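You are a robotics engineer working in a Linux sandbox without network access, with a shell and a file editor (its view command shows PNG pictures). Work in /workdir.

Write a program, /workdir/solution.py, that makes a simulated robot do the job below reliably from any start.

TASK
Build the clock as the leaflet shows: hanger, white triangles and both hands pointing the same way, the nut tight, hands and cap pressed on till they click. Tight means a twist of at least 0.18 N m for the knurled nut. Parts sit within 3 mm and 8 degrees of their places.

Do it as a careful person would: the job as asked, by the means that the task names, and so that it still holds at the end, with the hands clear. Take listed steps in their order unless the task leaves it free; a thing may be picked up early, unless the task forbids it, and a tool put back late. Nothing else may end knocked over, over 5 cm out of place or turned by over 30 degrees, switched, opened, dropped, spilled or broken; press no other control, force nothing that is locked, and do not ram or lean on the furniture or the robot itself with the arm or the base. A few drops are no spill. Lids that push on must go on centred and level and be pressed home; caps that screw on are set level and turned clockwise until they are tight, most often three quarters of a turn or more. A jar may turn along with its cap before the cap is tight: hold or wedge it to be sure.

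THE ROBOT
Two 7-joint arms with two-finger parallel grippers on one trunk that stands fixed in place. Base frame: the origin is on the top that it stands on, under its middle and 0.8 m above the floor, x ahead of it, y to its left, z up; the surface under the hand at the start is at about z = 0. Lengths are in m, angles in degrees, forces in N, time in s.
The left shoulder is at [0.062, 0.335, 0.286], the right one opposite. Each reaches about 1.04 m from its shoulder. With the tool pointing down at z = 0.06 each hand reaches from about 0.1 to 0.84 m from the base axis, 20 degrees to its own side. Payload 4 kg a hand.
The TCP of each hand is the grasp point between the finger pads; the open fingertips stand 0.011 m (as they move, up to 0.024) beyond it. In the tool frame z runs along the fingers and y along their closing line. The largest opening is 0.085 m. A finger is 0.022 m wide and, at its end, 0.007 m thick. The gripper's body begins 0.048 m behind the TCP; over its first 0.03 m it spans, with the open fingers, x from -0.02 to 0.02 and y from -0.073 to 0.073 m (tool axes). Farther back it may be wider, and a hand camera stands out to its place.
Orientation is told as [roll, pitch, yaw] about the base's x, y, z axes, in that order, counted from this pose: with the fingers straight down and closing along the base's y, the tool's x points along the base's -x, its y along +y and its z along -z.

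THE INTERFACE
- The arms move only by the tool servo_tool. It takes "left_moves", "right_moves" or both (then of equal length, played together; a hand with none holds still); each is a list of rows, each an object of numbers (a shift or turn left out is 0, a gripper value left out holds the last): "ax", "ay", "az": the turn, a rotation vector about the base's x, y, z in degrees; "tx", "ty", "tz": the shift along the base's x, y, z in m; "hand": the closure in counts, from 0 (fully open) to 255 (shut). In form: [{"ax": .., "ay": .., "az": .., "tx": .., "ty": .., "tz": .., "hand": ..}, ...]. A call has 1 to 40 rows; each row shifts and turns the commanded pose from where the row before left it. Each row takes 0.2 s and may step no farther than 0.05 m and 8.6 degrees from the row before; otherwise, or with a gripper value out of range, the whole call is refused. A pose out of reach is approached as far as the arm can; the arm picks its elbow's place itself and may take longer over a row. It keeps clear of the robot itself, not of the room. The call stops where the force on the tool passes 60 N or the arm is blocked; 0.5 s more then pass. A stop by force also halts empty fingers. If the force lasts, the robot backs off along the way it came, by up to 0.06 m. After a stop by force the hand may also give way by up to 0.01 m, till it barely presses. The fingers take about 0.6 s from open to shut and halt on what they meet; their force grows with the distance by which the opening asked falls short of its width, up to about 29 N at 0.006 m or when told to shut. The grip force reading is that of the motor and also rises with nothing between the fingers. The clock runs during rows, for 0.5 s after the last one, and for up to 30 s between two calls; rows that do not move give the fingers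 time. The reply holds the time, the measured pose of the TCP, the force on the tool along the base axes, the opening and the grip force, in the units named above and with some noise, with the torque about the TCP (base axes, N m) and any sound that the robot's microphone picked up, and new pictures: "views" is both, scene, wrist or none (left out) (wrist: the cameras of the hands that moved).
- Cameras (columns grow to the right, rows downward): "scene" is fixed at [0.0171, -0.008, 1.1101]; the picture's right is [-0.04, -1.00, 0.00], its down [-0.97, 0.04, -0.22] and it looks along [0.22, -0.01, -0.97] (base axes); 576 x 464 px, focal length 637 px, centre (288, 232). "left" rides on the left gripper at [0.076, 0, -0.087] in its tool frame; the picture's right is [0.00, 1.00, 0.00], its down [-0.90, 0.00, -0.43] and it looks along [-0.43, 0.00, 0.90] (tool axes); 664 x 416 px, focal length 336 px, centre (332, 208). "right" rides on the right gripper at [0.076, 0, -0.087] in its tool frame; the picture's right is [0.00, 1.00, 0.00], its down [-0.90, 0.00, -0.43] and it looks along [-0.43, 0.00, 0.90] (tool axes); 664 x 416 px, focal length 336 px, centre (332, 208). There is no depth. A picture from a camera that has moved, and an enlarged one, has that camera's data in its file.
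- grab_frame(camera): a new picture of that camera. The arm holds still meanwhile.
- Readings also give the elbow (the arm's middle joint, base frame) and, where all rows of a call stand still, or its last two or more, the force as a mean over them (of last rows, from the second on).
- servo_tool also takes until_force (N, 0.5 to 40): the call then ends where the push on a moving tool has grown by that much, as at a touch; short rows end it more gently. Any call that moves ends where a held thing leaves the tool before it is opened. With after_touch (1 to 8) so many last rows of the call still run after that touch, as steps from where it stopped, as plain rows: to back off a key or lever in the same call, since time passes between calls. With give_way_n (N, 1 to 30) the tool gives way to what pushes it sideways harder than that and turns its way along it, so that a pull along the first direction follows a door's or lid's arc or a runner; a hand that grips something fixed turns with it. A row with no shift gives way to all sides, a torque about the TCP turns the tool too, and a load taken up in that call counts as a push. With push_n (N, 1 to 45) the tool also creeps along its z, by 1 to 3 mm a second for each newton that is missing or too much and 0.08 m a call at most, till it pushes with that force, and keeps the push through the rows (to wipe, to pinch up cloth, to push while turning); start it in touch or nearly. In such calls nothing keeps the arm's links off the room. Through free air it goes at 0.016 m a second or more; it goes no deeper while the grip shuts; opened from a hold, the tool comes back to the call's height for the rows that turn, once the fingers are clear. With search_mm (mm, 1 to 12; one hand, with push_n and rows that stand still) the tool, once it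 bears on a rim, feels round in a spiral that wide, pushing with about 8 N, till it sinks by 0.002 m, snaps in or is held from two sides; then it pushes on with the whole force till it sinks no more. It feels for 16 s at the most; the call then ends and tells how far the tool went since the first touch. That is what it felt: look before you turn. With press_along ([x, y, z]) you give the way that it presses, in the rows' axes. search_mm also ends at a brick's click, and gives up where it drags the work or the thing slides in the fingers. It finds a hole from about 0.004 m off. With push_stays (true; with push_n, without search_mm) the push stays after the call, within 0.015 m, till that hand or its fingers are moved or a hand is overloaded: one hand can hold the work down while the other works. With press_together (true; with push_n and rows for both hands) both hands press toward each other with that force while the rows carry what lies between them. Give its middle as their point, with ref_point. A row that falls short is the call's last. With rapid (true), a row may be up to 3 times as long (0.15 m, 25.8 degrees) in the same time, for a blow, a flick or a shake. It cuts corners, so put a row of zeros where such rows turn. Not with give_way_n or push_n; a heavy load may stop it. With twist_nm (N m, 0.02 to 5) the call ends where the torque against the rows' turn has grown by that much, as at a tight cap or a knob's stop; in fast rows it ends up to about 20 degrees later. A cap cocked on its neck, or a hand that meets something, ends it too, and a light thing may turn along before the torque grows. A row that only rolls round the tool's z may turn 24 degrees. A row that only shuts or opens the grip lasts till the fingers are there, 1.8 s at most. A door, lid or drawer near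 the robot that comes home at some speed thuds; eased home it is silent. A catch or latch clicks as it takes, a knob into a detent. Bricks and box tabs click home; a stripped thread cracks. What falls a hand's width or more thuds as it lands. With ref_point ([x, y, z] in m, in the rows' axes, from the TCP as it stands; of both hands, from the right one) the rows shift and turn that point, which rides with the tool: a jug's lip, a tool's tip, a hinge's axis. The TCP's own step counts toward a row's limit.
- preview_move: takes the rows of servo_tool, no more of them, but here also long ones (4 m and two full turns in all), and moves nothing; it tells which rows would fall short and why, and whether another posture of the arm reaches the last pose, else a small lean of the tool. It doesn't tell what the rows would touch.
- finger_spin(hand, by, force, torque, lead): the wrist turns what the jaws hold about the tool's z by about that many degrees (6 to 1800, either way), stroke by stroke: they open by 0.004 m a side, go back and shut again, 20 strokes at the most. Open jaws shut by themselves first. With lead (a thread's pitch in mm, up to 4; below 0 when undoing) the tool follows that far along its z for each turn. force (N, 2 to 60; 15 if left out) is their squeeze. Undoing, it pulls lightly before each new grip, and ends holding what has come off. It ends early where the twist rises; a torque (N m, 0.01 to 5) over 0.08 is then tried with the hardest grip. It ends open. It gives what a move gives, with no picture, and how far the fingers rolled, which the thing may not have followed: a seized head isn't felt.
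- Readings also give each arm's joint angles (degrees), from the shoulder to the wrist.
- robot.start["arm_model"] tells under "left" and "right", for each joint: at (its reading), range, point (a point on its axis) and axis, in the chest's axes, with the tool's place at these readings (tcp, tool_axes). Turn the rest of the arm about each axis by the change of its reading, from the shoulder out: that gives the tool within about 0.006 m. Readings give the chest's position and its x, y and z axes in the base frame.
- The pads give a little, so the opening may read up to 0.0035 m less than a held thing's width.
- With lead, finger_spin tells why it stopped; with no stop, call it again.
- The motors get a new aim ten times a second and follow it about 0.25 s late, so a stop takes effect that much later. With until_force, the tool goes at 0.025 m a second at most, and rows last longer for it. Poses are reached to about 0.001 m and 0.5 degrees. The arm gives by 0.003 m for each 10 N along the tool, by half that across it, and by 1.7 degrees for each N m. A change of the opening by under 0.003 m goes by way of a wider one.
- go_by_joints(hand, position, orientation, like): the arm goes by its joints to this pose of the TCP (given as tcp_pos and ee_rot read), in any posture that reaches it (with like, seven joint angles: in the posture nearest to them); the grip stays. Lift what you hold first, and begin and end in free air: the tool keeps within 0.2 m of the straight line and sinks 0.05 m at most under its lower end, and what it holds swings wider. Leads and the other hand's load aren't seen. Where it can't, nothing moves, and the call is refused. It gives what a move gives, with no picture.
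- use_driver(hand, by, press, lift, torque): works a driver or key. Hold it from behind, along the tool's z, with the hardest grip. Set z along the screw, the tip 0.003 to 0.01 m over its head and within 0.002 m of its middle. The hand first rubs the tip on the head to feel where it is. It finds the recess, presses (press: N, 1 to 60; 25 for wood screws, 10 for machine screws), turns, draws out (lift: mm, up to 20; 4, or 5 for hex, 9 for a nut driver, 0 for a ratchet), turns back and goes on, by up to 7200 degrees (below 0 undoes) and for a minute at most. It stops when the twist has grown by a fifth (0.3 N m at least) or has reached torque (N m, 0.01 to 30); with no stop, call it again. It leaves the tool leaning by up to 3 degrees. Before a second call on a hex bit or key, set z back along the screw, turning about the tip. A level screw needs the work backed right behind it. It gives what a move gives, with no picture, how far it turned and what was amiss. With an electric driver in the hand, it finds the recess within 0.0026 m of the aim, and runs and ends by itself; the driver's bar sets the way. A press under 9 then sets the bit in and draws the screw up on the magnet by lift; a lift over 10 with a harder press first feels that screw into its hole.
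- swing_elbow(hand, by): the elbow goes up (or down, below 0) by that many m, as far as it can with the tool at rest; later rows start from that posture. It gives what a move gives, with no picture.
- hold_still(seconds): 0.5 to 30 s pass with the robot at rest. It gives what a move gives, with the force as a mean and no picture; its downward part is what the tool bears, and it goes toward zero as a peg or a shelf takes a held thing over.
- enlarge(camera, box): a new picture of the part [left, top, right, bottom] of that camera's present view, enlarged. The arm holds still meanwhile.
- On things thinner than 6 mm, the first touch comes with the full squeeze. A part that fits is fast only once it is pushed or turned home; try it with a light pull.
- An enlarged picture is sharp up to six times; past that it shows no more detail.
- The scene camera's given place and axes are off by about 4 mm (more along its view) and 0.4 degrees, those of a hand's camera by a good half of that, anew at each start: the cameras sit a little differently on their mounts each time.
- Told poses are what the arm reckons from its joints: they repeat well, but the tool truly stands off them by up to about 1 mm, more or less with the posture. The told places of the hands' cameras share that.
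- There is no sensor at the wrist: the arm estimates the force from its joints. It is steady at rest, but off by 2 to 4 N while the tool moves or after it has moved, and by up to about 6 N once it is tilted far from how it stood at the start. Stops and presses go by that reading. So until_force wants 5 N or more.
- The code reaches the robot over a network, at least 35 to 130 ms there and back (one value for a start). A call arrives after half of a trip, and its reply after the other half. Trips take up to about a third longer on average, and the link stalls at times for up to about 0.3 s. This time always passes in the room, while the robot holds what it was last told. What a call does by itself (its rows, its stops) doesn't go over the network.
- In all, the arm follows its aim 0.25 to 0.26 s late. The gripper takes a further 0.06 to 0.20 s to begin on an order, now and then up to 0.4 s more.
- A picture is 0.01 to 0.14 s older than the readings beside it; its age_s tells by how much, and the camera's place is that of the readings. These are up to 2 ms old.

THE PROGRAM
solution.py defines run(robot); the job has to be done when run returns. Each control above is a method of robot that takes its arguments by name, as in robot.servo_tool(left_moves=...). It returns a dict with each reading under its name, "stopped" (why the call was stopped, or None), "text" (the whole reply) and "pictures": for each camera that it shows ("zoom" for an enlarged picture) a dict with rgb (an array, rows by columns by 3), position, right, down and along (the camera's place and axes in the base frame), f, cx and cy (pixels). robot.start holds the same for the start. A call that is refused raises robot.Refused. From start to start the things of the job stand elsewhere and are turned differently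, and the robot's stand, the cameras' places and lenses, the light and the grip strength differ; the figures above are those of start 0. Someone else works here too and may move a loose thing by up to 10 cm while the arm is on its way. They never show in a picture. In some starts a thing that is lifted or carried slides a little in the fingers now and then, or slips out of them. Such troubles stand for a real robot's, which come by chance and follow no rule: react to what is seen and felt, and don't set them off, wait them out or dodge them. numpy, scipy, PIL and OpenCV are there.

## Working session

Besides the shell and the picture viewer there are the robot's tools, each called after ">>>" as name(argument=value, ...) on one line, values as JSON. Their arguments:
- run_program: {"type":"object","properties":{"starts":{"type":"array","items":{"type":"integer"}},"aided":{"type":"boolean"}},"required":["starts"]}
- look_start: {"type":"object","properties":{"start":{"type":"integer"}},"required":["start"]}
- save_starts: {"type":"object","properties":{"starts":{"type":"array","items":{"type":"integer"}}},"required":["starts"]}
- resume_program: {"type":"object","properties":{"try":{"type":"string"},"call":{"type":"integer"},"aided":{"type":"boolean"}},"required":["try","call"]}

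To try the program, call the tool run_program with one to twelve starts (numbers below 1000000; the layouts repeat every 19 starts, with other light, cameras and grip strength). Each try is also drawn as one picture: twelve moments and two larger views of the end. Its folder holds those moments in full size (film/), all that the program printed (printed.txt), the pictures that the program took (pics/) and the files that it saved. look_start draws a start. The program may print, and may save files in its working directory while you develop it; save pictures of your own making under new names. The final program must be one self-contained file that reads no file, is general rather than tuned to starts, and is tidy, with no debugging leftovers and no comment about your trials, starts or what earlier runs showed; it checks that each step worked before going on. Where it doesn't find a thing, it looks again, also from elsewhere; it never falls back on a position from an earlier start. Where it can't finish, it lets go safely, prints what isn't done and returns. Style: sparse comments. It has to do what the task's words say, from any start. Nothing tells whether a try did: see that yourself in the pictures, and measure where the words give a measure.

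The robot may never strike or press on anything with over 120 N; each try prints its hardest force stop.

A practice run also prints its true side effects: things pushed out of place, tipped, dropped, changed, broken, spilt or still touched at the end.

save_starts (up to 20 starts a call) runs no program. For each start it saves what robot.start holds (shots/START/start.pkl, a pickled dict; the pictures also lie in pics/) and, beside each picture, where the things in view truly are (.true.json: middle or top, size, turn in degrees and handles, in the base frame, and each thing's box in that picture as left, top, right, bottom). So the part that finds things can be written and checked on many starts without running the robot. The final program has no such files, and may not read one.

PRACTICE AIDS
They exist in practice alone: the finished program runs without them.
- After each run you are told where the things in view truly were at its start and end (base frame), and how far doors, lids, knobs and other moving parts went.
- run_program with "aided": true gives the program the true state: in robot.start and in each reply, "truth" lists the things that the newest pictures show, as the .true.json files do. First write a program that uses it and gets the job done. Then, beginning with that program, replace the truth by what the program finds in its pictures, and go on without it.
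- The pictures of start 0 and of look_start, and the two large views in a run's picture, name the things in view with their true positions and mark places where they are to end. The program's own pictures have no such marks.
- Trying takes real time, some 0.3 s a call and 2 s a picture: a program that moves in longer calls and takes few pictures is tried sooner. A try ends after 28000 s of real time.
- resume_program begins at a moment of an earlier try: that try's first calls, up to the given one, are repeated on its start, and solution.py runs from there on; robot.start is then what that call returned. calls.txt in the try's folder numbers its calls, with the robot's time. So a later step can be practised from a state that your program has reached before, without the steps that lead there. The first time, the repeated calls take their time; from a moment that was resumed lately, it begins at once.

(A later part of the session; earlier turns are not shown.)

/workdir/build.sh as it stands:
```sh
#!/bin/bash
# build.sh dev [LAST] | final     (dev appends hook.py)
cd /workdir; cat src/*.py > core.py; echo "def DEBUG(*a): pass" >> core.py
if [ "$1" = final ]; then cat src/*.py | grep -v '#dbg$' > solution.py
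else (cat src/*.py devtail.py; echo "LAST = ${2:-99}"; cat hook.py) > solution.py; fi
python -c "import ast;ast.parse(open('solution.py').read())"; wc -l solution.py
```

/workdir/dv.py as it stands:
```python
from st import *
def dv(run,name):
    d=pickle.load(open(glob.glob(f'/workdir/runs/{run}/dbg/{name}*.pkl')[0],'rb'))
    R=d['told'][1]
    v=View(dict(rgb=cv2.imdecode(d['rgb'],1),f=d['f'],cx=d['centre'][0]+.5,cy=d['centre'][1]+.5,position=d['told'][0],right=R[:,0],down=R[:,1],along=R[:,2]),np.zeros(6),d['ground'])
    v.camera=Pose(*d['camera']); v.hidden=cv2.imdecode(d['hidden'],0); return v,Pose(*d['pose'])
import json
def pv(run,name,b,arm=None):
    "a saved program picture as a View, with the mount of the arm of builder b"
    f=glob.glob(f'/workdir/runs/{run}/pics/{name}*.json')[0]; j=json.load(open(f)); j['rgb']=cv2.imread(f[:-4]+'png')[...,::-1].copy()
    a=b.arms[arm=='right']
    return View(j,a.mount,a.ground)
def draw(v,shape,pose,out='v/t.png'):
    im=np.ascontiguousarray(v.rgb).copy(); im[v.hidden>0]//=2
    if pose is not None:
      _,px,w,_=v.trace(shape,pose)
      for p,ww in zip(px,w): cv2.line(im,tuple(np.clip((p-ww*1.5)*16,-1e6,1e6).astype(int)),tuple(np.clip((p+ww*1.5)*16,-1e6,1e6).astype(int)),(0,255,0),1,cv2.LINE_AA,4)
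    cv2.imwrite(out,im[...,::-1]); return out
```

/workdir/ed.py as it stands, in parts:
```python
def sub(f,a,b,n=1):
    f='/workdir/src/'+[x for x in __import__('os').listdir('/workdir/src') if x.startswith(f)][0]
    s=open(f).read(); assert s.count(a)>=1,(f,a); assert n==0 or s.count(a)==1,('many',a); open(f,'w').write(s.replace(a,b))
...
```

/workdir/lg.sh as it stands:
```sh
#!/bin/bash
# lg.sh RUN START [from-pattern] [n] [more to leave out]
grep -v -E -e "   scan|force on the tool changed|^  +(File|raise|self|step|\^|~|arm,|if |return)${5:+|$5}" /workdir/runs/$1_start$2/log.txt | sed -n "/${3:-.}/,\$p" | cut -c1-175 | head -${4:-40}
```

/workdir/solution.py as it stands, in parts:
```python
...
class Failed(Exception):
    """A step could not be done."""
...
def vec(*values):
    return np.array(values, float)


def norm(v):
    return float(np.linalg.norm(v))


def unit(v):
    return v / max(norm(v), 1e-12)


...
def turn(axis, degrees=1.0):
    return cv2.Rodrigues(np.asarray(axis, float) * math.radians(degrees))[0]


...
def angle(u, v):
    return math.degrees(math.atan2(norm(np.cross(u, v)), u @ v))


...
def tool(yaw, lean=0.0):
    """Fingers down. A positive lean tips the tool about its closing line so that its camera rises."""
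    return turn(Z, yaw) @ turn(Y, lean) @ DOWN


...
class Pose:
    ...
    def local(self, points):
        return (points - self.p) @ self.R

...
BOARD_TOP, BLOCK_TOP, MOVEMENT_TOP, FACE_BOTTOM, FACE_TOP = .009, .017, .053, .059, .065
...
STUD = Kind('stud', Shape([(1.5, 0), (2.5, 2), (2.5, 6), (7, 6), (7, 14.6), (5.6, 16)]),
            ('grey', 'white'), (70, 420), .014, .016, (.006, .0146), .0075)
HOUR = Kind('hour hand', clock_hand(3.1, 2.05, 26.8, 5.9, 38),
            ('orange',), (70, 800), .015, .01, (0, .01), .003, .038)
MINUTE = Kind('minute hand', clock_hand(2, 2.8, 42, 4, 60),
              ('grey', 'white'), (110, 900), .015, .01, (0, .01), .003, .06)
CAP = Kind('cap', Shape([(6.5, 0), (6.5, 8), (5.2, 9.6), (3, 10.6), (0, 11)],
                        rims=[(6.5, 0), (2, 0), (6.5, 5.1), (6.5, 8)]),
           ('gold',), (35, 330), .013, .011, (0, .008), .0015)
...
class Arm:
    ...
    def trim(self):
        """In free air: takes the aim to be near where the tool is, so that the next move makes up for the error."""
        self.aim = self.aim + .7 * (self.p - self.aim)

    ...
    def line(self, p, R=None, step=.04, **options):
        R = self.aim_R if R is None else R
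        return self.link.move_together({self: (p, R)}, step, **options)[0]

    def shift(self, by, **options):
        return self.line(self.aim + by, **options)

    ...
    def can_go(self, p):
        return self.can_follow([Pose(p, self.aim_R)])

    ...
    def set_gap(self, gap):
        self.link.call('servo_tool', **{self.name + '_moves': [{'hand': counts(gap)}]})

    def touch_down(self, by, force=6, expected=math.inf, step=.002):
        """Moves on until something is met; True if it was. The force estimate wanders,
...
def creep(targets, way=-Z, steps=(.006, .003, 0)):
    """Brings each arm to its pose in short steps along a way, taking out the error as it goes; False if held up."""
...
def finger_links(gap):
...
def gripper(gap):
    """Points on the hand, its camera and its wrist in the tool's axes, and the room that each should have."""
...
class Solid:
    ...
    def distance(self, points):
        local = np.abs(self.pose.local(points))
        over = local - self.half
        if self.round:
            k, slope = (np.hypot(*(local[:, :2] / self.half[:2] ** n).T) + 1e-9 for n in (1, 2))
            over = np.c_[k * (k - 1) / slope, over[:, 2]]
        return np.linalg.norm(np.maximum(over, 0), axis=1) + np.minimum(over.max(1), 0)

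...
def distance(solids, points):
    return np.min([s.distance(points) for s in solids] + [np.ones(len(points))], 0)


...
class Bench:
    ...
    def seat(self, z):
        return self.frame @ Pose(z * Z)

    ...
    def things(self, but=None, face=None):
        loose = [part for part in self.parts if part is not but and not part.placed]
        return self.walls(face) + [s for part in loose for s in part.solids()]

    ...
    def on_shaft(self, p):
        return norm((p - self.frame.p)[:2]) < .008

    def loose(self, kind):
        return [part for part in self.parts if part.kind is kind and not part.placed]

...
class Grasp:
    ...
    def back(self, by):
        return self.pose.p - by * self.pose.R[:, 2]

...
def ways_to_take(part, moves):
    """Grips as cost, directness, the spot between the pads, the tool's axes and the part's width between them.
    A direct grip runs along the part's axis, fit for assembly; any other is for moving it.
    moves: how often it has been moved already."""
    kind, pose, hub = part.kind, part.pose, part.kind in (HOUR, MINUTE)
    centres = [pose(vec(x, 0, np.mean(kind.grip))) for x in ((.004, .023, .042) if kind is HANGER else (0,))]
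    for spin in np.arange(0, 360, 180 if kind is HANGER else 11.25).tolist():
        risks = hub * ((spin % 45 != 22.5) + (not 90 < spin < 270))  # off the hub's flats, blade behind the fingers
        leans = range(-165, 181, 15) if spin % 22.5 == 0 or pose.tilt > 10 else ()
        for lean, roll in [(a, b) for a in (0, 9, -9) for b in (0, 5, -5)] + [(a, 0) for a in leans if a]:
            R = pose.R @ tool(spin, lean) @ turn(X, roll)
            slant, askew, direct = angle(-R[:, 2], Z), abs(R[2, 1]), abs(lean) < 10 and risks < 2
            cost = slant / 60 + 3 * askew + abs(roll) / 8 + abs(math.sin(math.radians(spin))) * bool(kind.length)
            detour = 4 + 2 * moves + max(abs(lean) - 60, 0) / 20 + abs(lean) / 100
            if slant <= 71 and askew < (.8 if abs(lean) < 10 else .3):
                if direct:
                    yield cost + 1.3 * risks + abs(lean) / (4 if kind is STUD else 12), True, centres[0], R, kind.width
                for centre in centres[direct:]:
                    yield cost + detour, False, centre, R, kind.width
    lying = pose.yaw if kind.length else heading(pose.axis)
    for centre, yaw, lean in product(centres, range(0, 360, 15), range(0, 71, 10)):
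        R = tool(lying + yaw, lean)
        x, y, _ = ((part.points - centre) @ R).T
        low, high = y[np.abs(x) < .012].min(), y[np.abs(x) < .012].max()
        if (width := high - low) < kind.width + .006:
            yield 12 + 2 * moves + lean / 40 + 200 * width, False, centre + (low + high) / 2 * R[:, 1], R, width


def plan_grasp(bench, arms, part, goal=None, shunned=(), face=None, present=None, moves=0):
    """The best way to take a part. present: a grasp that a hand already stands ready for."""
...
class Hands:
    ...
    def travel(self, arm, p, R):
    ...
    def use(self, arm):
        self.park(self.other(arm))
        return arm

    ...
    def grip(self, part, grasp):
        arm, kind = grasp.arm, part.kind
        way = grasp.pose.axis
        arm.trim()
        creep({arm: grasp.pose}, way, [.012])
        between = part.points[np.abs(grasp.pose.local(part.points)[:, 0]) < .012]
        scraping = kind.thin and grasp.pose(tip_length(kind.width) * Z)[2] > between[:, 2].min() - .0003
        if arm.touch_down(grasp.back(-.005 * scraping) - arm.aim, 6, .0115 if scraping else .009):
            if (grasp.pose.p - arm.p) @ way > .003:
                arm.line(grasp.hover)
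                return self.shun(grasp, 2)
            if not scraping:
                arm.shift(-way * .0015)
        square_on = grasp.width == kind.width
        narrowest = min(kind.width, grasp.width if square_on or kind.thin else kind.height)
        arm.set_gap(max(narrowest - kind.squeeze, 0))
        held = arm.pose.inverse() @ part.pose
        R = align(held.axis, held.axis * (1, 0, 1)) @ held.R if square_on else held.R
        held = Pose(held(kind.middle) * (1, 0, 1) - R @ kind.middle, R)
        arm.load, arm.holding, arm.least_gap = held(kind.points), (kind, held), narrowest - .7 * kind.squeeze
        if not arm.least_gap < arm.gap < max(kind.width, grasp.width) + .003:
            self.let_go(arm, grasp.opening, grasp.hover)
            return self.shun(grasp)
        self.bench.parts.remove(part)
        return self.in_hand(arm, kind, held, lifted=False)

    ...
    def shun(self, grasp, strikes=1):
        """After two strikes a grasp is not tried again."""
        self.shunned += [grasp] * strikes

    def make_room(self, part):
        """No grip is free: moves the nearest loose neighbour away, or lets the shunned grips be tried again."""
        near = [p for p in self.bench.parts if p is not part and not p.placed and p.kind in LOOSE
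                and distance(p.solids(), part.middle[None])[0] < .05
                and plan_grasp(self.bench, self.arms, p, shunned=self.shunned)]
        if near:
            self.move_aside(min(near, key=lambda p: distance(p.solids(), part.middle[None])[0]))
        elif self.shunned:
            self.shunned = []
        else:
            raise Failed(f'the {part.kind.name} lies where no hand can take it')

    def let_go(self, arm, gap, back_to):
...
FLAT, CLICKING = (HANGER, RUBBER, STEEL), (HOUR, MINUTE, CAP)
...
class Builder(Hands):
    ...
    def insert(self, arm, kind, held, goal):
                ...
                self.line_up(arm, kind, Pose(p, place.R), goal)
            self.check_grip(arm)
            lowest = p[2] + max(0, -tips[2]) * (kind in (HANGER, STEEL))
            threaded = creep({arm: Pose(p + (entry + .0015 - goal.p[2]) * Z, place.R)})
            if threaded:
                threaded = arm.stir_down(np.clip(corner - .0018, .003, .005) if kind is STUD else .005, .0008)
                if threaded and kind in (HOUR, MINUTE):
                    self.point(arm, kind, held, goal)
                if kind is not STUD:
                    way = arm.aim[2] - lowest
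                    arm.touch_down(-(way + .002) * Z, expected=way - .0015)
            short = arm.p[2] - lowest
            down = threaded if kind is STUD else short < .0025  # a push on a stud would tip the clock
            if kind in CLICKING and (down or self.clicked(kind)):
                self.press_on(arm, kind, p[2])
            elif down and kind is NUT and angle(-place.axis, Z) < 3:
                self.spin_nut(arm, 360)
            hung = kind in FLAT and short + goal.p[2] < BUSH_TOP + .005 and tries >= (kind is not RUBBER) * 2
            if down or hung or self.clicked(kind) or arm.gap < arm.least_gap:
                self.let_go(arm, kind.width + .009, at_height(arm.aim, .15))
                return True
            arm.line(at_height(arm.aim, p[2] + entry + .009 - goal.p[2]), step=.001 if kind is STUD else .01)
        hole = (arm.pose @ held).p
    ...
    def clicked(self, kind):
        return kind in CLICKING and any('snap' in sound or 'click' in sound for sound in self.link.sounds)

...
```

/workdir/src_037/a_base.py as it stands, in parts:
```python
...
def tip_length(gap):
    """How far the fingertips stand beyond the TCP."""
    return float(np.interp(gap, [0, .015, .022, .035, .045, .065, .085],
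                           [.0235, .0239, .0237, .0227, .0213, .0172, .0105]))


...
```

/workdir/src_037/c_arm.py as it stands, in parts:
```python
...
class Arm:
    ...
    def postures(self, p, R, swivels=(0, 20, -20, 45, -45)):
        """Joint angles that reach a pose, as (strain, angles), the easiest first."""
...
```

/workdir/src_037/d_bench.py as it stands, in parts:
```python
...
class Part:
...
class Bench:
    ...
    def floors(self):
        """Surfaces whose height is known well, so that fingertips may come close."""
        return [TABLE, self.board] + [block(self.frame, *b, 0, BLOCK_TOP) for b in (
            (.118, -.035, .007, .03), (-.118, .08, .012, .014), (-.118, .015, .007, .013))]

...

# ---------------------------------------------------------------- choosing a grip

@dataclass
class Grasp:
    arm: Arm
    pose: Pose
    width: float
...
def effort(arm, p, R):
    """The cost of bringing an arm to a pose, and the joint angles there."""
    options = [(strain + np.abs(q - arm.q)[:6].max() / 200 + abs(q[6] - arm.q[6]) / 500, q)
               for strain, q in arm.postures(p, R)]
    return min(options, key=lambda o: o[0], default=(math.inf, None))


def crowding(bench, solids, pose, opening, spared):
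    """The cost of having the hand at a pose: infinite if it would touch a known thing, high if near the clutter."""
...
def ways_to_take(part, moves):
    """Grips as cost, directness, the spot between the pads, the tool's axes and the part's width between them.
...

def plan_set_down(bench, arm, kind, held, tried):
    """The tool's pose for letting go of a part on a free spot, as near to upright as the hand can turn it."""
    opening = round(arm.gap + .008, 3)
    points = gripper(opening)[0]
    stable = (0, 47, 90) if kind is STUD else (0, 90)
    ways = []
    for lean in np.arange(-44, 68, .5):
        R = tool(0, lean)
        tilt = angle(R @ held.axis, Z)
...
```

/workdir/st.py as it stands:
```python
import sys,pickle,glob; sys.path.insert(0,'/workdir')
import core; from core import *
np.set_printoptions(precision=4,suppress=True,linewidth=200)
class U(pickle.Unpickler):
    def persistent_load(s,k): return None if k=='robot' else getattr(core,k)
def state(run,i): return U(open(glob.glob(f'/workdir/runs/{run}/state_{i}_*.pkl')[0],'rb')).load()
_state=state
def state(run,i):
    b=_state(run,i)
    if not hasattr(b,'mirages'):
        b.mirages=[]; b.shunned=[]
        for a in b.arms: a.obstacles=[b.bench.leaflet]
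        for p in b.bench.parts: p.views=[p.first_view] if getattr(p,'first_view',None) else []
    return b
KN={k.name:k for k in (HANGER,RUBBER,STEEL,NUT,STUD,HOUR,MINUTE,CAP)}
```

View /workdir/v/m.png

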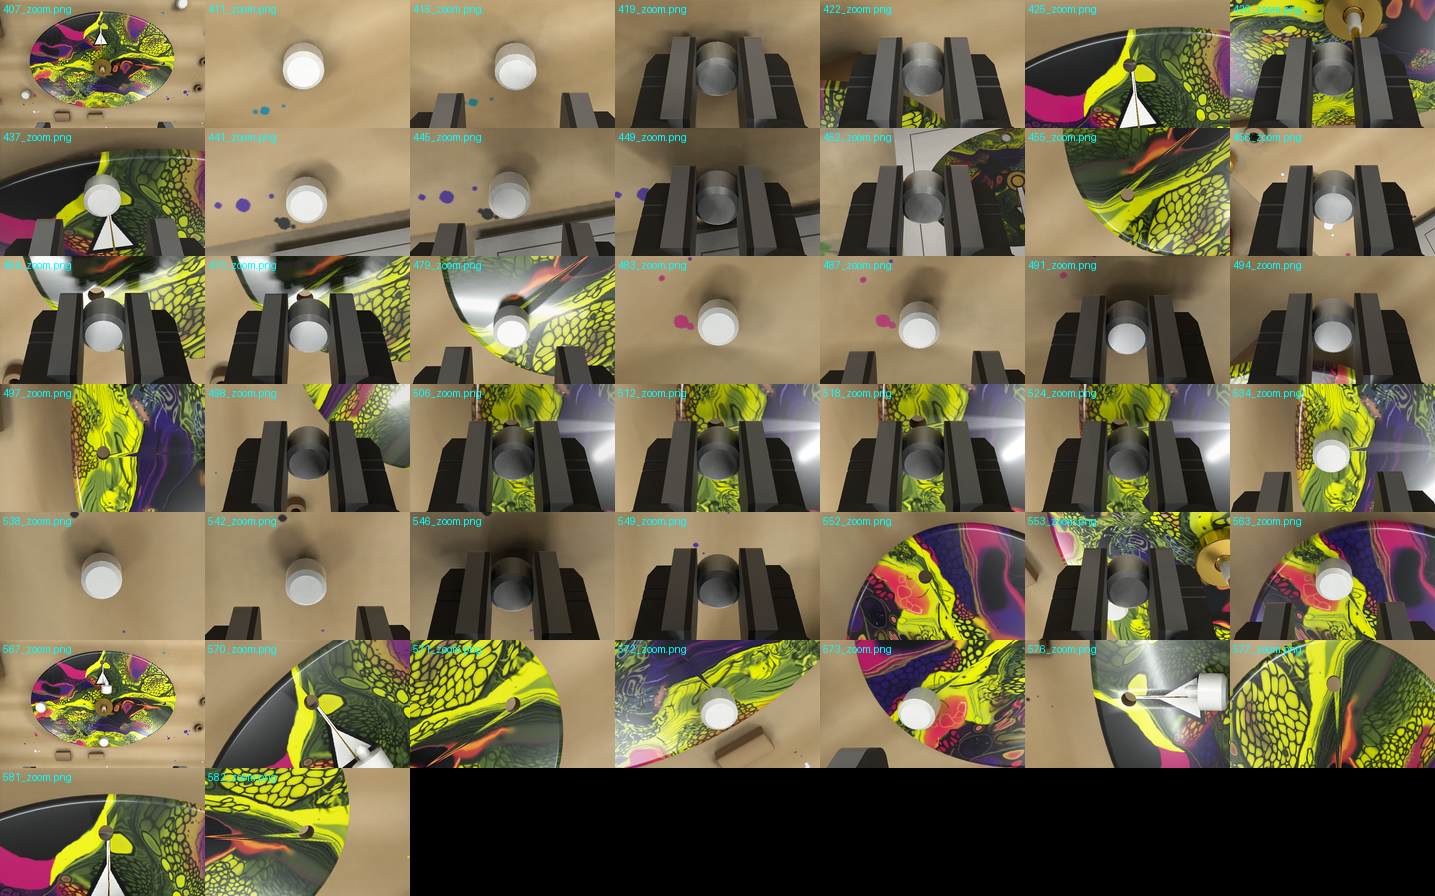

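```bash
cd /workdir; ./build.sh dev >/dev/null; cp final_037.py solution.py; ./lg.sh 035 140 'DONE rubber' 45; cat > t_wall.py <<'EOF'
from dv import *
import time
b=state('035_start140',3)
print(b.bench.frame.p,b.bench.frame.yaw,b.bench.face.p)
for p in b.bench.parts: print(p.kind.name,b.bench.frame.local(p.middle),round(p.pose.tilt),p.placed)
st=min(b.bench.loose(STUD),key=lambda p:norm(p.middle-vec(.339,.111,.017)))
def show(g):
    if not g: print('none'); return
    print(g.arm.name,'cost',round(g.cost,1),g.direct,'slant',round(angle(-g.pose.axis,Z)),'yaw',round(g.pose.yaw),'axis',g.pose.axis,'open',g.opening,'local',g.pose.local(st.middle))
    pts,room=gripper(g.opening); P=g.pose(pts)
    for i,s in enumerate(b.bench.things(st)):
        d=s.distance(P); 
        if d.min()<.006: print('   solid',i,b.bench.frame.local(s.pose.p),s.half,round(d.min()*1e3,1),pts[d.argmin()])
t=time.time(); show(plan_grasp(b.bench,b.arms,st)); print(time.time()-t)
for y in (.070,.0705,.071,.072):
  for sgn in (1,-1):
    R=turn(Y,90*sgn); st.pose=Pose(b.bench.frame(vec(.015,y,.016))-R@STUD.middle,R)
    t=time.time(); show(plan_grasp(b.bench,b.arms,st)); print(y,sgn,time.time()-t)
    show(plan_grasp(b.bench,b.arms,st,face=b.bench.seat(FACE_BOTTOM)))
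EOF
python t_wall.py
```

```text
DONE rubber washer 216.4 332 cpu 23
  grasp knurled nut left cost 0.6 direct True slant 0 yaw -10 open 0.038 p [0.2661 0.1041 0.034 ]
   spot knurled nut [0.2658 0.1045 0.009 ] s0.87 t0
  grasp knurled nut left cost 0.5 direct True slant 0 yaw -10 open 0.038 p [0.2658 0.1045 0.034 ]
   spot knurled nut [0.2657 0.104  0.009 ] s0.83 t0
   gripped gap 0.0257 force 43.5 at [-0.0001 -0.0003  0.0001]
   hand knurled nut was [ 0.  -0.  25.1] now [-0.8 -0.1 25.1] steady z24.9 s0.52 free z25.0 s0.53 turn 0.5 gap 0.0257
   hand knurled nut was [-0.8 -0.1 25.1] now [-0.8 -0.1 25.1] steady z24.8 s0.74 free z25.1 s0.81 turn 1.2 gap 0.0257
   hand knurled nut was [-0.8 -0.1 25.1] now [-0.8 -0.1 25.1] steady z25.0 s0.74 free z25.4 s0.82 turn 1.5 gap 0.0257
  set down knurled nut [ 0.2161 -0.0398  0.008 ] tilt 0 short -0.0010
  grasp stud left cost 0.5 direct True slant 0 yaw 180 open 0.027 p [0.2611 0.0334 0.0404]
   spot stud [0.2608 0.0335 0.009 ] s0.96 t0
  grasp stud left cost 0.4 direct True slant 0 yaw 180 open 0.027 p [0.2608 0.0335 0.0404]
   spot stud [0.2606 0.0332 0.009 ] s0.96 t0
   gripped gap 0.0137 force 32.2 at [-0.0004 -0.0001 -0.0004]
   hand stud was [-0.4 -0.  31. ] now [ 0.4  0.1 31. ] steady z31.3 s0.74 free z31.4 s0.76 turn 0.1 gap 0.0137
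   hand stud was [ 0.4  0.1 31. ] now [ 0.3  0.1 31. ] steady z31.3 s0.73 free z31.6 s0.74 turn 0.2 gap 0.0137
   hand stud was [ 0.3  0.1 31. ] now [ 0.3  0.1 31. ] steady z31.4 s0.75 free z31.5 s0.75 turn 0.1 gap 0.0137
  set down stud [ 0.2162 -0.1191  0.0089] tilt 0 short -0.0001
  grasp stud left cost 6.7 direct True slant 10 yaw 90 open 0.027 p [0.3377 0.1208 0.0429]
   spot stud [0.3392 0.1111 0.009 ] s0.94 t0
  grasp stud left cost 6.0 direct True slant 10 yaw 90 open 0.027 p [0.337  0.1209 0.0429]
   spot stud [0.3394 0.1113 0.009 ] s0.91 t0
   gripped gap 0.0139 force 31.9 at [ 0.0001 -0.     -0.0003]
   hand stud was [-4.5 -0.  34.8] now [-4.4 -0.3 34.8] steady z35.0 s0.65 free z35.2 s0.65 turn 0.3 gap 0.0139
   hand stud was [-4.4 -0.3 34.8] now [-4.4 -0.3 34.8] steady z35.1 s0.64 free z35.3 s0.66 turn 0.6 gap 0.0139
   hand stud was [-4.4 -0.3 34.8] now [-4.4 -0.3 34.8] steady z35.1 s0.68 free z35.3 s0.68 turn 0.4 gap 0.0139
  set down stud [ 0.4357 -0.0791  0.0093] tilt 0 short 0.0002
DONE clearing round the movement 349.9 518 cpu 42
  face [0.4003 0.2404 0.059 ] yaw 0.10 s0.91
   hole left [ 0.37  1.57 -0.  ] s0.64 [-0.01 -0.09  0.  ] s0.21
   hole right [-0.26 -0.8  -0.  ] s0.70 [-0.02 -0.14 -0.  ] s0.23
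   squeeze 0.003 3.0 [array([1.7, 3.2, 0.4]), array([ 0.6, -2.9,  0.2])]
   squeeze 0.004 4.6 [array([1.7, 4.5, 0.2]), array([ 0.5, -4.8,  0.8])]
   squeeze 0.005 5.6 [array([0.9, 5.4, 0.2]), array([-0.3, -5.9,  1.1])]
   squeeze 0.006 7.5 [array([1. , 7.5, 0.1]), array([-0.8, -7.6,  2.4])]
   hole left [-5.02  4.94  0.  ] s0.35 [ 0.   -0.02  0.  ] s0.29
   hole right [-0.48 -2.46  0.  ] s0.60 [-0.01  0.03  0.  ] s0.15
   shifts [array([-0.  ,  1.57, -0.  ]), array([0.17, 1.57, 0.  ])]
   lower (0, 0) short 16.0 [array([0.12, 0.53]), array([-0.61, -1.39])] [array([-1.6, -0.2, -1. ]), array([ 1.2, -0.2, -1.5])]
   lower (1, 0) short -2.1 [array([0.02, 1.63]), array([ 0.09, -0.59])] [array([0.2, 1. , 0.5]), array([ 1.1,  1.4, -0.2])]
  face [0.3367 0.0418 0.0589] yaw -0.36 s0.91
DONE face 412.1 616 cpu 43
  grasp steel washer left cost 3.1 direct True slant 5 yaw -80 open 0.029 p [0.2158 0.0547 0.0376]
   spot steel washer [0.2177 0.0558 0.017 ] s0.73 t0
[ 0.3355  0.0409 -0.    ] 0.16464580666663944 [0.4    0.2405 0.059 ]
steel washer [-0.1179  0.0145  0.018 ] 0 False
minute hand [-0.2131 -0.0301  0.005 ] 0 False
hour hand [-0.2532  0.0242  0.005 ] 0 False
knurled nut [-0.0692  0.0635  0.0135] 0 False
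stud [-0.1989 -0.1417  0.008 ] 0 False
stud [-0.1441  0.1359  0.017 ] 0 False
stud [-0.0744 -0.0072  0.017 ] 0 False
stud [0.0046 0.0702 0.017 ] 0 False
cap [-0.1512  0.0037  0.0145] 0 False
hanger [0.0003 0.0011 0.054 ] 0 True
rubber washer [0.     0.0006 0.0572] 0 True
right cost 7.7 True slant 10 yaw 90 axis [ 0.0872 -0.1558 -0.9839] open 0.027 local [-0.0056 -0.0002  0.0272]
   solid 0 [ 0.     -0.      0.0265] [0.041  0.063  0.0265] 2.3 [-0.011  -0.0205  0.0233]
   solid 5 [-0.      0.057   0.0295] [0.041  0.006  0.0295] 1.8 [-0.0195 -0.0245 -0.0172]
   solid 11 [0.0651 0.1995 0.062 ] [0.072 0.105 0.003] 4.1 [ 0.0135  0.0455 -0.0247]
3.3460702896118164
none
0.07 1 1.71555495262146
none
none
0.07 -1 1.667757272720337
none
none
0.0705 1 1.5501799583435059
none
none
0.0705 -1 1.543900728225708
none
none
0.071 1 1.5686626434326172
none
none
0.071 -1 1.5317728519439697
none
none
0.072 1 1.631270408630371
none
none
0.072 -1 1.6077771186828613
none
```

```bash
cd /workdir; cat ed.py; python - <<'EOF'
from ed import *
sub('d_bench',"""    for centre, yaw, lean in product(centres, range(0, 360, 15), range(0, 71, 10)):
        R = tool(lying + yaw, lean)
""","""    for centre, yaw, lean, roll in product(centres, range(0, 360, 15), range(0, 71, 10), (0, 12, -12)):
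        R = tool(lying + yaw, lean) @ turn(X, roll)
""")
sub('d_bench',"""            yield 12 + 2 * moves + lean / 40 + 200 * width, False, centre + (low + high) / 2 * R[:, 1], R, width
""","""            cost = 12 + 2 * moves + lean / 40 + abs(roll) / 4 + 200 * width
            yield cost, False, centre + (low + high) / 2 * R[:, 1], R, width
""")
EOF
./build.sh dev >/dev/null; cp final_037.py solution.py; python t_wall.py | tail -42
```

```text
def sub(f,a,b,n=1):
    f='/workdir/src/'+[x for x in __import__('os').listdir('/workdir/src') if x.startswith(f)][0]
    s=open(f).read(); assert s.count(a)>=1,(f,a); assert n==0 or s.count(a)==1,('many',a); open(f,'w').write(s.replace(a,b))
def between(f,a,b,new):
    f='/workdir/src/'+[x for x in __import__('os').listdir('/workdir/src') if x.startswith(f)][0]
    s=open(f).read(); i=s.index(a); j=s.index(b,i+1) if b else len(s); open(f,'w').write(s[:i]+new+s[j:])
[ 0.3355  0.0409 -0.    ] 0.16464580666663944 [0.4    0.2405 0.059 ]
steel washer [-0.1179  0.0145  0.018 ] 0 False
minute hand [-0.2131 -0.0301  0.005 ] 0 False
hour hand [-0.2532  0.0242  0.005 ] 0 False
knurled nut [-0.0692  0.0635  0.0135] 0 False
stud [-0.1989 -0.1417  0.008 ] 0 False
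stud [-0.1441  0.1359  0.017 ] 0 False
stud [-0.0744 -0.0072  0.017 ] 0 False
stud [0.0046 0.0702 0.017 ] 0 False
cap [-0.1512  0.0037  0.0145] 0 False
hanger [0.0003 0.0011 0.054 ] 0 True
rubber washer [0.     0.0006 0.0572] 0 True
right cost 7.7 True slant 10 yaw 90 axis [ 0.0872 -0.1558 -0.9839] open 0.027 local [-0.0056 -0.0002  0.0272]
   solid 0 [ 0.     -0.      0.0265] [0.041  0.063  0.0265] 2.3 [-0.011  -0.0205  0.0233]
   solid 5 [-0.      0.057   0.0295] [0.041  0.006  0.0295] 1.8 [-0.0195 -0.0245 -0.0172]
   solid 11 [0.0651 0.1995 0.062 ] [0.072 0.105 0.003] 4.1 [ 0.0135  0.0455 -0.0247]
3.2619664669036865
none
0.07 1 3.5564863681793213
none
none
0.07 -1 3.833073854446411
none
none
0.0705 1 3.6632251739501953
none
none
0.0705 -1 3.6990582942962646
none
none
0.071 1 3.7671167850494385
none
none
0.071 -1 3.7276604175567627
none
none
0.072 1 3.733248233795166
none
none
0.072 -1 3.811406373977661
none
```

```bash
cd /workdir; cat > t_wall2.py <<'EOF'
from dv import *
b=state('035_start140',3)
st=min(b.bench.loose(STUD),key=lambda p:norm(p.middle-vec(.339,.111,.017)))
R=turn(Y,90); st.pose=Pose(b.bench.frame(vec(.015,.0705,.016))-R@STUD.middle,R)
sol=b.bench.things(st)
n=0
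for cost,direct,centre,R,width in sorted(ways_to_take(st,0),key=lambda w:w[0]):
    if abs(R[0,1])<.9 or R[1,2]>-.05 or R[1,2]<-.6: continue
    able=[a.name for a in b.arms if a.postures(centre-.02*R[:,2],R)]
    wo=distance(sol,np.linspace(centre,centre-.07*R[:,2],8))
    out=[]
    for x in (.003,.0085,-.003,-.0085):
        op=round(width+.007,3)
        pose=Pose(centre-R@vec(x,0,tip_length(width)-.0015),R)
        pts,room=gripper(op); P=pose(pts)
        d=[(s.distance(P)-room).min() for s in sol]; fl=(distance(b.bench.floors(),P)-room).min()
        out.append(f'{np.argmin(d)}:{min(d)*1e3:.1f}/{fl*1e3:.1f}')
    print(round(cost,1),R[:,2].round(2),R[:,0].round(2),round(width*1e3,1),able,round(wo.min()*1e3,1),out)
EOF
python t_wall2.py | head -40
```

```text
15.5 [-0.   -0.17 -0.98] [-0.   -0.98  0.17] 16.0 ['left', 'right'] 7.5 ['5:-3.2/2.6', '11:-2.2/1.7', '0:-7.3/3.7', '0:-12.7/4.6']
15.7 [-0.   -0.34 -0.94] [-0.   -0.94  0.34] 16.0 ['left', 'right'] 7.5 ['11:-5.2/0.3', '11:-4.4/-1.5', '0:-6.8/2.4', '0:-12.0/4.3']
15.7 [-0.04 -0.17 -0.98] [-0.25 -0.95  0.17] 17.3 ['left', 'right'] 7.9 ['5:-5.5/2.7', '5:-3.7/1.7', '0:-11.2/3.7', '0:-15.6/4.7']
15.7 [ 0.04 -0.17 -0.98] [ 0.25 -0.95  0.17] 17.3 ['left', 'right'] 7.1 ['5:-6.6/2.7', '5:-4.2/1.7', '0:-12.0/3.7', '0:-17.3/4.7']
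16.0 [-0.   -0.5  -0.87] [-0.   -0.87  0.5 ] 16.0 ['left', 'right'] 7.5 ['11:-5.8/-1.8', '11:-4.8/-4.5', '5:-6.0/1.2', '0:-10.8/4.0']
16.0 [-0.09 -0.33 -0.94] [-0.24 -0.91  0.34] 17.3 ['left', 'right'] 7.9 ['5:-5.4/0.4', '11:-4.1/-1.5', '0:-10.8/2.4', '0:-14.9/4.3']
16.0 [ 0.09 -0.33 -0.94] [ 0.24 -0.91  0.34] 17.3 ['left', 'right'] 7.1 ['5:-6.2/0.4', '11:-4.4/-1.5', '0:-11.6/2.4', '0:-16.6/4.3']
16.2 [-0.13 -0.48 -0.87] [-0.22 -0.84  0.5 ] 17.3 ['left', 'right'] 7.9 ['11:-5.8/-1.7', '11:-4.2/-4.5', '0:-10.0/1.3', '0:-13.7/4.0']
16.2 [ 0.13 -0.48 -0.87] [ 0.22 -0.84  0.5 ] 17.3 ['right'] 7.1 ['11:-5.8/-1.7', '11:-4.8/-4.5', '0:-10.8/1.3', '0:-15.4/4.0']
18.5 [ 0.2  -0.05 -0.98] [-0.26 -0.97  0.  ] 17.4 ['left', 'right'] 7.9 ['0:-8.3/0.8', '5:-3.9/0.8', '0:-13.1/0.8', '0:-17.6/0.8']
18.5 [-0.2  -0.05 -0.98] [ 0.26 -0.97  0.  ] 17.4 ['left', 'right'] 7.1 ['0:-9.0/1.5', '11:-5.3/1.5', '0:-13.8/1.5', '0:-17.5/1.5']
18.5 [ 0.2  -0.05 -0.98] [0.26 0.97 0.  ] 17.4 ['left', 'right'] 7.9 ['0:-13.1/0.8', '0:-17.6/0.8', '0:-8.3/0.8', '5:-3.9/0.8']
18.5 [-0.2  -0.05 -0.98] [-0.26  0.97  0.  ] 17.4 ['left', 'right'] 7.1 ['0:-13.8/1.5', '0:-17.5/1.5', '0:-9.0/1.5', '11:-5.3/1.5']
18.7 [ 0.21 -0.17 -0.96] [-0.   -0.98  0.17] 17.1 ['left', 'right'] 7.4 ['5:-4.6/-1.6', '11:-2.7/-2.5', '0:-7.9/-0.5', '0:-13.3/0.4']
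18.7 [-0.21 -0.17 -0.96] [-0.   -0.98  0.17] 17.1 ['left', 'right'] 7.6 ['11:-4.8/-0.8', '11:-5.0/-1.8', '0:-7.9/0.2', '0:-13.0/1.2']
18.7 [ 0.16 -0.22 -0.96] [-0.25 -0.95  0.17] 17.3 ['left', 'right'] 7.8 ['5:-4.9/-1.5', '11:-2.4/-2.5', '0:-10.6/-0.5', '0:-15.1/0.5']
18.7 [-0.16 -0.22 -0.96] [ 0.25 -0.95  0.17] 17.3 ['left', 'right'] 7.1 ['5:-5.5/-0.9', '11:-5.4/-1.8', '0:-11.2/0.2', '0:-16.5/1.1']
18.7 [-0.24 -0.11 -0.96] [-0.25 -0.95  0.17] 17.5 ['left', 'right'] 7.9 ['0:-6.8/-0.9', '11:-4.9/-1.9', '0:-11.8/0.1', '0:-16.0/1.1']
18.7 [ 0.24 -0.11 -0.96] [ 0.25 -0.95  0.17] 17.5 ['left', 'right'] 7.1 ['0:-8.9/-1.5', '5:-7.3/-2.4', '0:-14.0/-0.4', '0:-18.5/0.5']
18.9 [ 0.21 -0.33 -0.92] [-0.   -0.94  0.34] 17.1 ['right'] 7.4 ['11:-4.6/-3.7', '11:-4.9/-5.5', '0:-8.2/-1.6', '0:-13.4/0.3']
18.9 [-0.21 -0.33 -0.92] [-0.   -0.94  0.34] 17.1 ['left', 'right'] 7.6 ['11:-5.5/-3.0', '11:-5.9/-4.8', '0:-7.9/-0.9', '0:-12.7/1.0']
19.0 [ 0.11 -0.38 -0.92] [-0.24 -0.91  0.34] 17.3 ['left', 'right'] 7.8 ['11:-5.1/-3.6', '11:-4.9/-5.5', '0:-9.6/-1.6', '0:-13.9/0.3']
19.0 [-0.11 -0.38 -0.92] [ 0.24 -0.91  0.34] 17.3 ['left', 'right'] 7.2 ['11:-5.8/-3.0', '11:-5.9/-4.9', '0:-10.1/-0.9', '0:-15.1/0.9']
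19.0 [-0.29 -0.27 -0.92] [-0.24 -0.91  0.34] 17.5 ['left', 'right'] 7.9 ['5:-6.5/-3.1', '11:-5.9/-4.9', '0:-11.9/-1.0', '0:-15.8/0.9']
19.0 [ 0.29 -0.27 -0.92] [ 0.24 -0.91  0.34] 17.5 ['right'] 7.1 ['0:-7.3/-3.6', '11:-4.1/-5.5', '0:-12.8/-1.5', '0:-17.7/0.3']
19.2 [ 0.21 -0.49 -0.85] [-0.   -0.87  0.5 ] 17.1 ['right'] 7.3 ['11:-5.6/-5.5', '11:-5.6/-8.2', '0:-8.0/-2.5', '0:-12.8/0.3']
19.2 [-0.21 -0.49 -0.85] [-0.   -0.87  0.5 ] 17.1 ['left', 'right'] 7.6 ['11:-6.4/-4.8', '11:-6.8/-7.6', '0:-7.8/-1.8', '0:-11.8/0.9']
19.2 [ 0.07 -0.53 -0.85] [-0.22 -0.84  0.5 ] 17.2 ['left', 'right'] 7.8 ['11:-5.8/-5.5', '11:-5.6/-8.2', '0:-8.2/-2.5', '0:-12.3/0.3']
19.2 [-0.07 -0.53 -0.85] [ 0.22 -0.84  0.5 ] 17.2 ['left', 'right'] 7.2 ['11:-6.4/-4.8', '11:-6.8/-7.6', '0:-8.7/-1.8', '0:-13.3/0.9']
19.2 [-0.33 -0.42 -0.85] [-0.22 -0.84  0.5 ] 17.5 ['left', 'right'] 6.7 ['0:-6.7/-4.9', '11:-6.8/-7.7', '0:-11.7/-1.9', '0:-15.1/0.8']
19.2 [ 0.33 -0.42 -0.85] [ 0.22 -0.84  0.5 ] 17.5 ['right'] 7.0 ['0:-7.5/-5.4', '11:-4.7/-8.1', '0:-12.6/-2.4', '0:-17.2/0.4']
19.5 [-0.36 -0.55 -0.75] [-0.2  -0.74  0.64] 17.5 ['left'] -1.7 ['11:-7.7/-6.4', '11:-8.1/-10.0', '0:-11.1/-2.6', '0:-13.8/1.0']
19.5 [ 0.36 -0.55 -0.75] [ 0.2  -0.74  0.64] 17.5 ['right'] 7.0 ['0:-7.5/-6.8', '11:-6.0/-10.0', '0:-11.9/-3.0', '0:-16.0/0.6']
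```

```bash
cd /workdir; cp src_037/d_bench.py src/d_bench.py; python - <<'EOF'
from ed import *
sub('d_bench',"""def plan_set_down(""",'''def plan_push(bench, arms, part):
    """How shut fingers can push a part to where it is easier to take: the arm, the tool's first pose and the push."""
    solids = [s for s in bench.things(part) if s.distance(part.middle[None])[0] < (.36 if s.pose.p[2] > .04 else .14)]
    steps = solids + bench.floors()[1:]
    raised = part.points + .002 * Z
    slack = min(distance(steps, raised).min(), 0) - .001
    options = []
    for yaw in range(0, 360, 30):
        push = PUSH * turn(Z, yaw) @ bench.frame.R[:, 0]
        if all(distance(steps, raised + share * push).min() > slack for share in (.25, .5, 1, 1.25)):
            if found := stand_behind(bench, solids, arms, part, push):
                cost, arm, pose = found
                moved = copy.copy(bench)
                moved.parts = [other for other in bench.parts if other is not part]
                grasp = plan_grasp(moved, arms, Part(part.kind, Pose(part.pose.p + push, part.pose.R)))
                room = distance(solids, (part.middle + push + .03 * Z)[None])[0]
                options.append((cost + (grasp.cost if grasp else 50) - 50 * min(room, .05), arm, pose, push))
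    return min(options, key=lambda o: o[0])[1:] if options else None


def stand_behind(bench, solids, arms, part, push):
    """The best way to hold the shut fingers for a push, as cost, arm and the tool's first pose."""
    way, fingers, best = unit(push), np.concatenate(finger_links(0)), None
    side, heights = np.cross(Z, way), part.points[:, 2]
    ways = [(lean / 30 + abs(roll) / 15 + abs(offset) * 200, tool(bench.frame.yaw + yaw, lean) @ turn(X, roll), offset)
            for yaw, lean, roll, offset in product(range(0, 360, 30), (0, 12, 25, 40, 55, 70), (0, 15, -15, 30, -30),
                                                   (0, .005, -.005, .009, -.009))]
    for cost, R, offset in sorted(ways, key=lambda w: w[0]):
        if best and cost > best[0]:
            break
        points = fingers @ R.T
        z = heights.min() + .0018 - points[:, 2].min()
        beside, pushing = (points[points[:, 2] + z < top] for top in (heights.max() + .003, part.middle[2] + .003))
        if not len(pushing) or np.abs((pushing - pushing.mean(0)) @ side).max() < abs(offset):
            continue
        p = (z * Z + way * ((part.points @ way).min() - (beside @ way).max() - .004)
             + side * ((part.middle - pushing.mean(0)) @ side + offset))
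        if distance(solids, points + p).min() < 0:
            continue
        cost += max(crowding(bench, solids, Pose(p + share * push, R), 0, part.middle) for share in (0, .6, 1.15))
        for arm in arms if cost < (best[0] if best else math.inf) else ():
            total = cost + sum(effort(arm, at, R)[0] for at in (p - .1 * R[:, 2], p + push)) / 2
            if total < (best[0] if best else math.inf):
                best = total, arm, Pose(p, R)
    return best


def plan_set_down(''')
sub('d_bench',"""# ---------------------------------------------------------------- choosing a grip

""","""# ---------------------------------------------------------------- choosing a grip

PUSH = .03


""")
EOF
./build.sh dev >/dev/null; cp final_037.py solution.py; cat > t_push.py <<'EOF'
from dv import *
import time
b=state('035_start140',3)
st=min(b.bench.loose(STUD),key=lambda p:norm(p.middle-vec(.339,.111,.017)))
def showp(pl):
    if not pl: print('  no push'); return
    arm,pose,push=pl
    print('  push',arm.name,push,'axis',pose.axis.round(2),'x',pose.R[:,0].round(2),'tip',b.bench.frame.local(pose(tip_length(0)*Z)),'crowd',[round(crowding(b.bench,b.bench.things(st),Pose(pose.p+s*push,pose.R),0,st.middle),1) for s in (0,.5,1.15)])
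    old=st.pose; st.pose=Pose(old.p+push,old.R); g=plan_grasp(b.bench,b.arms,st); st.pose=old
    print('  then',g and (round(g.cost,1),g.pose.axis.round(2),g.width))
home=b.bench.face
for face in (home,b.bench.seat(FACE_BOTTOM)):
  b.bench.face=face
  for sgn in (1,):
    R=turn(Y,90*sgn); st.pose=Pose(b.bench.frame(vec(.015,.0705,.016))-R@STUD.middle,R)
    t=time.time(); showp(plan_push(b.bench,b.arms,st)); print(time.time()-t)
EOF
python t_push.py
```

```text
  push right [0.03   0.0001 0.    ] axis [ 0.43 -0.25 -0.87] x [0.5  0.87 0.  ] tip [-0.0078  0.0787  0.0143] crowd [np.float64(0.8), np.float64(0.8), np.float64(0.8)]
  then (np.float64(31.7), array([ 0.,  0., -1.]), np.float64(0.017406406460551027))
22.133585214614868
  no push
16.634743452072144
```

```bash
cd /workdir; cat > t_push2.py <<'EOF'
from dv import *
import time
b=state('035_start140',3)
st=min(b.bench.loose(STUD),key=lambda p:norm(p.middle-vec(.339,.111,.017)))
home=b.bench.face
R=turn(Y,90); st.pose=Pose(b.bench.frame(vec(.015,.0705,.016))-R@STUD.middle,R)
for face in (home,b.bench.seat(FACE_BOTTOM)):
  b.bench.face=face
  solids=b.bench.things(st)
  for L in (.03,.045):
    for yaw in (0,180):
        push=L*turn(Z,yaw)@b.bench.frame.R[:,0]
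        t=time.time(); f=stand_behind(b.bench,solids,b.arms,st,push); t=time.time()-t
        old=st.pose; st.pose=Pose(old.p+push,old.R); g=plan_grasp(b.bench,b.arms,st); st.pose=old
        print(L,yaw,f and (round(f[0],1),f[1].name,f[2].axis.round(2),f[2].R[:,0].round(2)),round(t,1),'then',g and (round(g.cost,1),g.pose.axis.round(2),round(g.width,4)))
EOF
python t_push2.py
```

```text
0.03 0 (np.float64(4.8), 'right', array([ 0.43, -0.25, -0.87]), array([0.5 , 0.87, 0.  ])) 3.9 then (np.float64(31.7), array([ 0.,  0., -1.]), np.float64(0.0174))
0.03 180 (np.float64(17.7), 'right', array([ 0.43, -0.25, -0.87]), array([0.5 , 0.87, 0.  ])) 3.9 then (np.float64(21.4), array([-0.  , -0.17, -0.98]), np.float64(0.016))
0.045 0 None 4.1 then (np.float64(11.0), array([-0.  ,  0.2 , -0.98]), 0.014)
0.045 180 (np.float64(17.7), 'right', array([ 0.43, -0.25, -0.87]), array([0.5 , 0.87, 0.  ])) 3.6 then (np.float64(20.0), array([ 0.09, -0.33, -0.94]), np.float64(0.0173))
0.03 0 None 3.5 then (np.float64(34.8), array([-0.3 , -0.17, -0.94]), np.float64(0.0164))
0.03 180 None 3.4 then None
0.045 0 None 3.3 then (np.float64(18.8), array([-0.48, -0.13, -0.87]), np.float64(0.0157))
0.045 180 None 3.4 then None
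```

```bash
cd /workdir; python - <<'EOF'
from ed import *
between('d_bench','def plan_push(','def plan_set_down(','''def plan_push(bench, arms, part):
    """How shut fingers can push a part to where it is easier to take: the arm, the tool's first pose and the push."""
    solids = [s for s in bench.things(part) if s.distance(part.middle[None])[0] < (.36 if s.pose.p[2] > .04 else .14)]
    edges, raised = solids + bench.floors()[1:], part.points + .002 * Z
    tightest = min(distance(edges, raised).min(), 0) - .001
    without = copy.copy(bench)
    without.parts = [other for other in bench.parts if other is not part]
    options = []
    for yaw, length in product(range(0, 360, 30), (.045, .025)):
        push = length * turn(Z, yaw) @ bench.frame.R[:, 0]
        clear = all(distance(edges, raised + share * push).min() > tightest for share in (.25, .5, .75, 1.1))
        if clear and (stance := stand_behind(bench, solids, arms, part, push)):
            cost, arm, pose = stance
            grasp = plan_grasp(without, arms, Part(part.kind, Pose(part.pose.p + push, part.pose.R)))
            room = distance(solids, (part.middle + push + .03 * Z)[None])[0]
            options.append((cost + (grasp.cost if grasp else 50) - 50 * min(room, .05), arm, pose, push))
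    return min(options, key=lambda o: o[0])[1:] if options else None


def stand_behind(bench, solids, arms, part, push):
    """The best way to hold the shut fingers for a push, as cost, arm and the tool's first pose."""
    way, fingers, heights = unit(push), np.concatenate(finger_links(0)), part.points[:, 2]
    side, best = np.cross(Z, way), (math.inf,)
    for lean, roll, yaw in product((0, 10, 20, 30, 45, 60, 70), (0, 15, -15, 30, -30, 40, -40), range(0, 360, 30)):
        R = tool(bench.frame.yaw + yaw, lean) @ turn(X, roll)
        points = fingers @ R.T
        z = heights.min() + .0018 - points[:, 2].min()
        beside, pushing = (points[points[:, 2] + z < top] for top in (heights.max() + .003, part.middle[2] + .003))
        behind = z * Z + way * ((part.points @ way).min() - (beside @ way).max() - .004)
        for offset in vec(0, .25, -.25, .4, -.4) * np.ptp(pushing @ side):
            p = behind + side * ((part.middle - pushing.mean(0)) @ side + offset)
            cost = lean / 30 + abs(roll) / 15 + abs(offset) * 200
            if cost > best[0] or any(s.distance(points + at).min() < 0 for s in solids for at in (p, p + push)):
                continue
            cost += max(crowding(bench, solids, Pose(p + share * push, R), 0, part.middle) for share in (0, .5, 1))
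            for arm in arms if cost < best[0] else ():
                strain = max(effort(arm, at, R)[0] for at in (p - .1 * R[:, 2], p + push))
                best = min(best, (cost + strain, arm, Pose(p, R)), key=lambda b: b[0])
    return best if best[1:] else None


''')
sub('d_bench',"PUSH = .03\n\n\n","")
sub('e_hands','''        """No grip is free: moves the nearest loose neighbour away, or lets the shunned grips be tried again."""
''','''        """No grip is free: moves a loose neighbour away, pushes the part out, or lets shunned grips be tried again."""
''')
sub('e_hands','''        elif self.shunned:
            self.shunned = []
        else:
            raise Failed(f'the {part.kind.name} lies where no hand can take it')
''','''        elif not self.push_out(part):
            if not self.shunned:
                raise Failed(f'the {part.kind.name} lies where no hand can take it')
            self.shunned = []

    def push_out(self, part):
        plan = None if self.bench.on_shaft(part.middle) else plan_push(self.bench, self.arms, part)
        print('  push', part.kind.name, part.pose.p, plan and (plan[0].name, plan[1].p, plan[1].axis, plan[2]))  #dbg
        if not plan:
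            return False
        arm, pose, push = plan
        away = -pose.axis * np.clip((.115 - pose.p[2]) / -pose.axis[2], .09, .18)
        self.use(arm).set_gap(0)
        if not (self.travel(arm, pose.p + away, pose.R) and arm.can_go(pose.p)):
            return False
        creep({arm: pose}, pose.axis, (.04, .025, .018))
        if arm.touch_down(pose.p - arm.aim) and norm(pose.p - arm.p) > .004:
            print('   blocked', arm.p - pose.p, arm.force)  #dbg
            arm.line(pose.p + away)
            return False
        arm.trim()
        arm.touch_down(pose.p + push - arm.aim, 5)
        print('   pushed', arm.p - pose.p, arm.force)  #dbg
        part.pose, part.views = Pose(part.pose.p + unit(push) * max(norm(arm.p - pose.p) - .004, 0), part.pose.R), []
        arm.line(pose.p + .5 * (arm.aim - pose.p), step=.01)
        arm.shift(away, step=.02)
        return True
''')
sub('e_hands','''        between = part.points[np.abs(grasp.pose.local(part.points)[:, 0]) < .012]
        scraping = kind.thin and grasp.pose(tip_length(kind.width) * Z)[2] > between[:, 2].min() - .0003
        if arm.touch_down(grasp.back(-.005 * scraping) - arm.aim, 6, .0115 if scraping else .009):
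            if (grasp.pose.p - arm.p) @ way > .003:
                arm.line(grasp.hover)
                return self.shun(grasp, 2)
            print(f'   touched {(grasp.pose.p - arm.p) @ way:.4f} F {arm.force}')  #dbg
            if not scraping:
                arm.shift(-way * .0015)
''','''        x, y, z = grasp.pose.local(part.points).T
        between, tips = np.abs(x) < .012, tip_length(kind.width)
        scraping = kind.thin and grasp.pose(tips * Z)[2] > part.points[between, 2].min() - .0003
        overlap = tips - z[between & (np.abs(y) > grasp.width / 2 - .0015)].min(initial=tips)
        if arm.touch_down(grasp.back(-.005 * scraping) - arm.aim, 6, .0115 if scraping else .009):
            short = (grasp.pose.p - arm.p) @ way
            spare = .0015 if kind.thin else min(overlap - short - .0025, .0015)
            print(f'   touched {short:.4f} overlap {overlap:.4f} F {arm.force}')  #dbg
            if short > .003 or spare < -.0005:
                arm.line(grasp.hover)
                return self.shun(grasp, 1 + (short > .003))
            if not scraping and spare > 0:
                arm.shift(-way * spare)
''')
sub('f_job','''                if kind is not STUD:
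                    way = arm.aim[2] - lowest''','''                if kind not in (STUD, CAP):
                    way = arm.aim[2] - lowest''')
sub('f_job','''            if kind in CLICKING and (down or self.clicked(kind)):
                self.press_on''','''            if kind in (HOUR, MINUTE) and (down or self.clicked(kind)):
                self.press_on''')
EOF
./build.sh dev >/dev/null; cp final_037.py solution.py; time python t_push.py; grep -h "touched" runs/03[3-6]_*/log.txt | sort | awk '{print $2}' | uniq -c | sort -k2 -n | tr '\n' ' '
```

```text
  push right [0.045  0.0001 0.    ] axis [ 0.62 -0.2  -0.75] x [0.49 0.85 0.17] tip [-0.0067  0.081   0.0171] crowd [np.float64(0.7), np.float64(0.7), np.float64(1.7)]
  then (np.float64(11.0), array([-0.  ,  0.2 , -0.98]), 0.014)
9.465748310089111
  no push
4.003706455230713
      1 -0.0024       1 -0.0023       1 -0.0017       1 -0.0011       2 0.0007 
real	0m14.025s
user	0m14.129s
sys	0m0.068s
```

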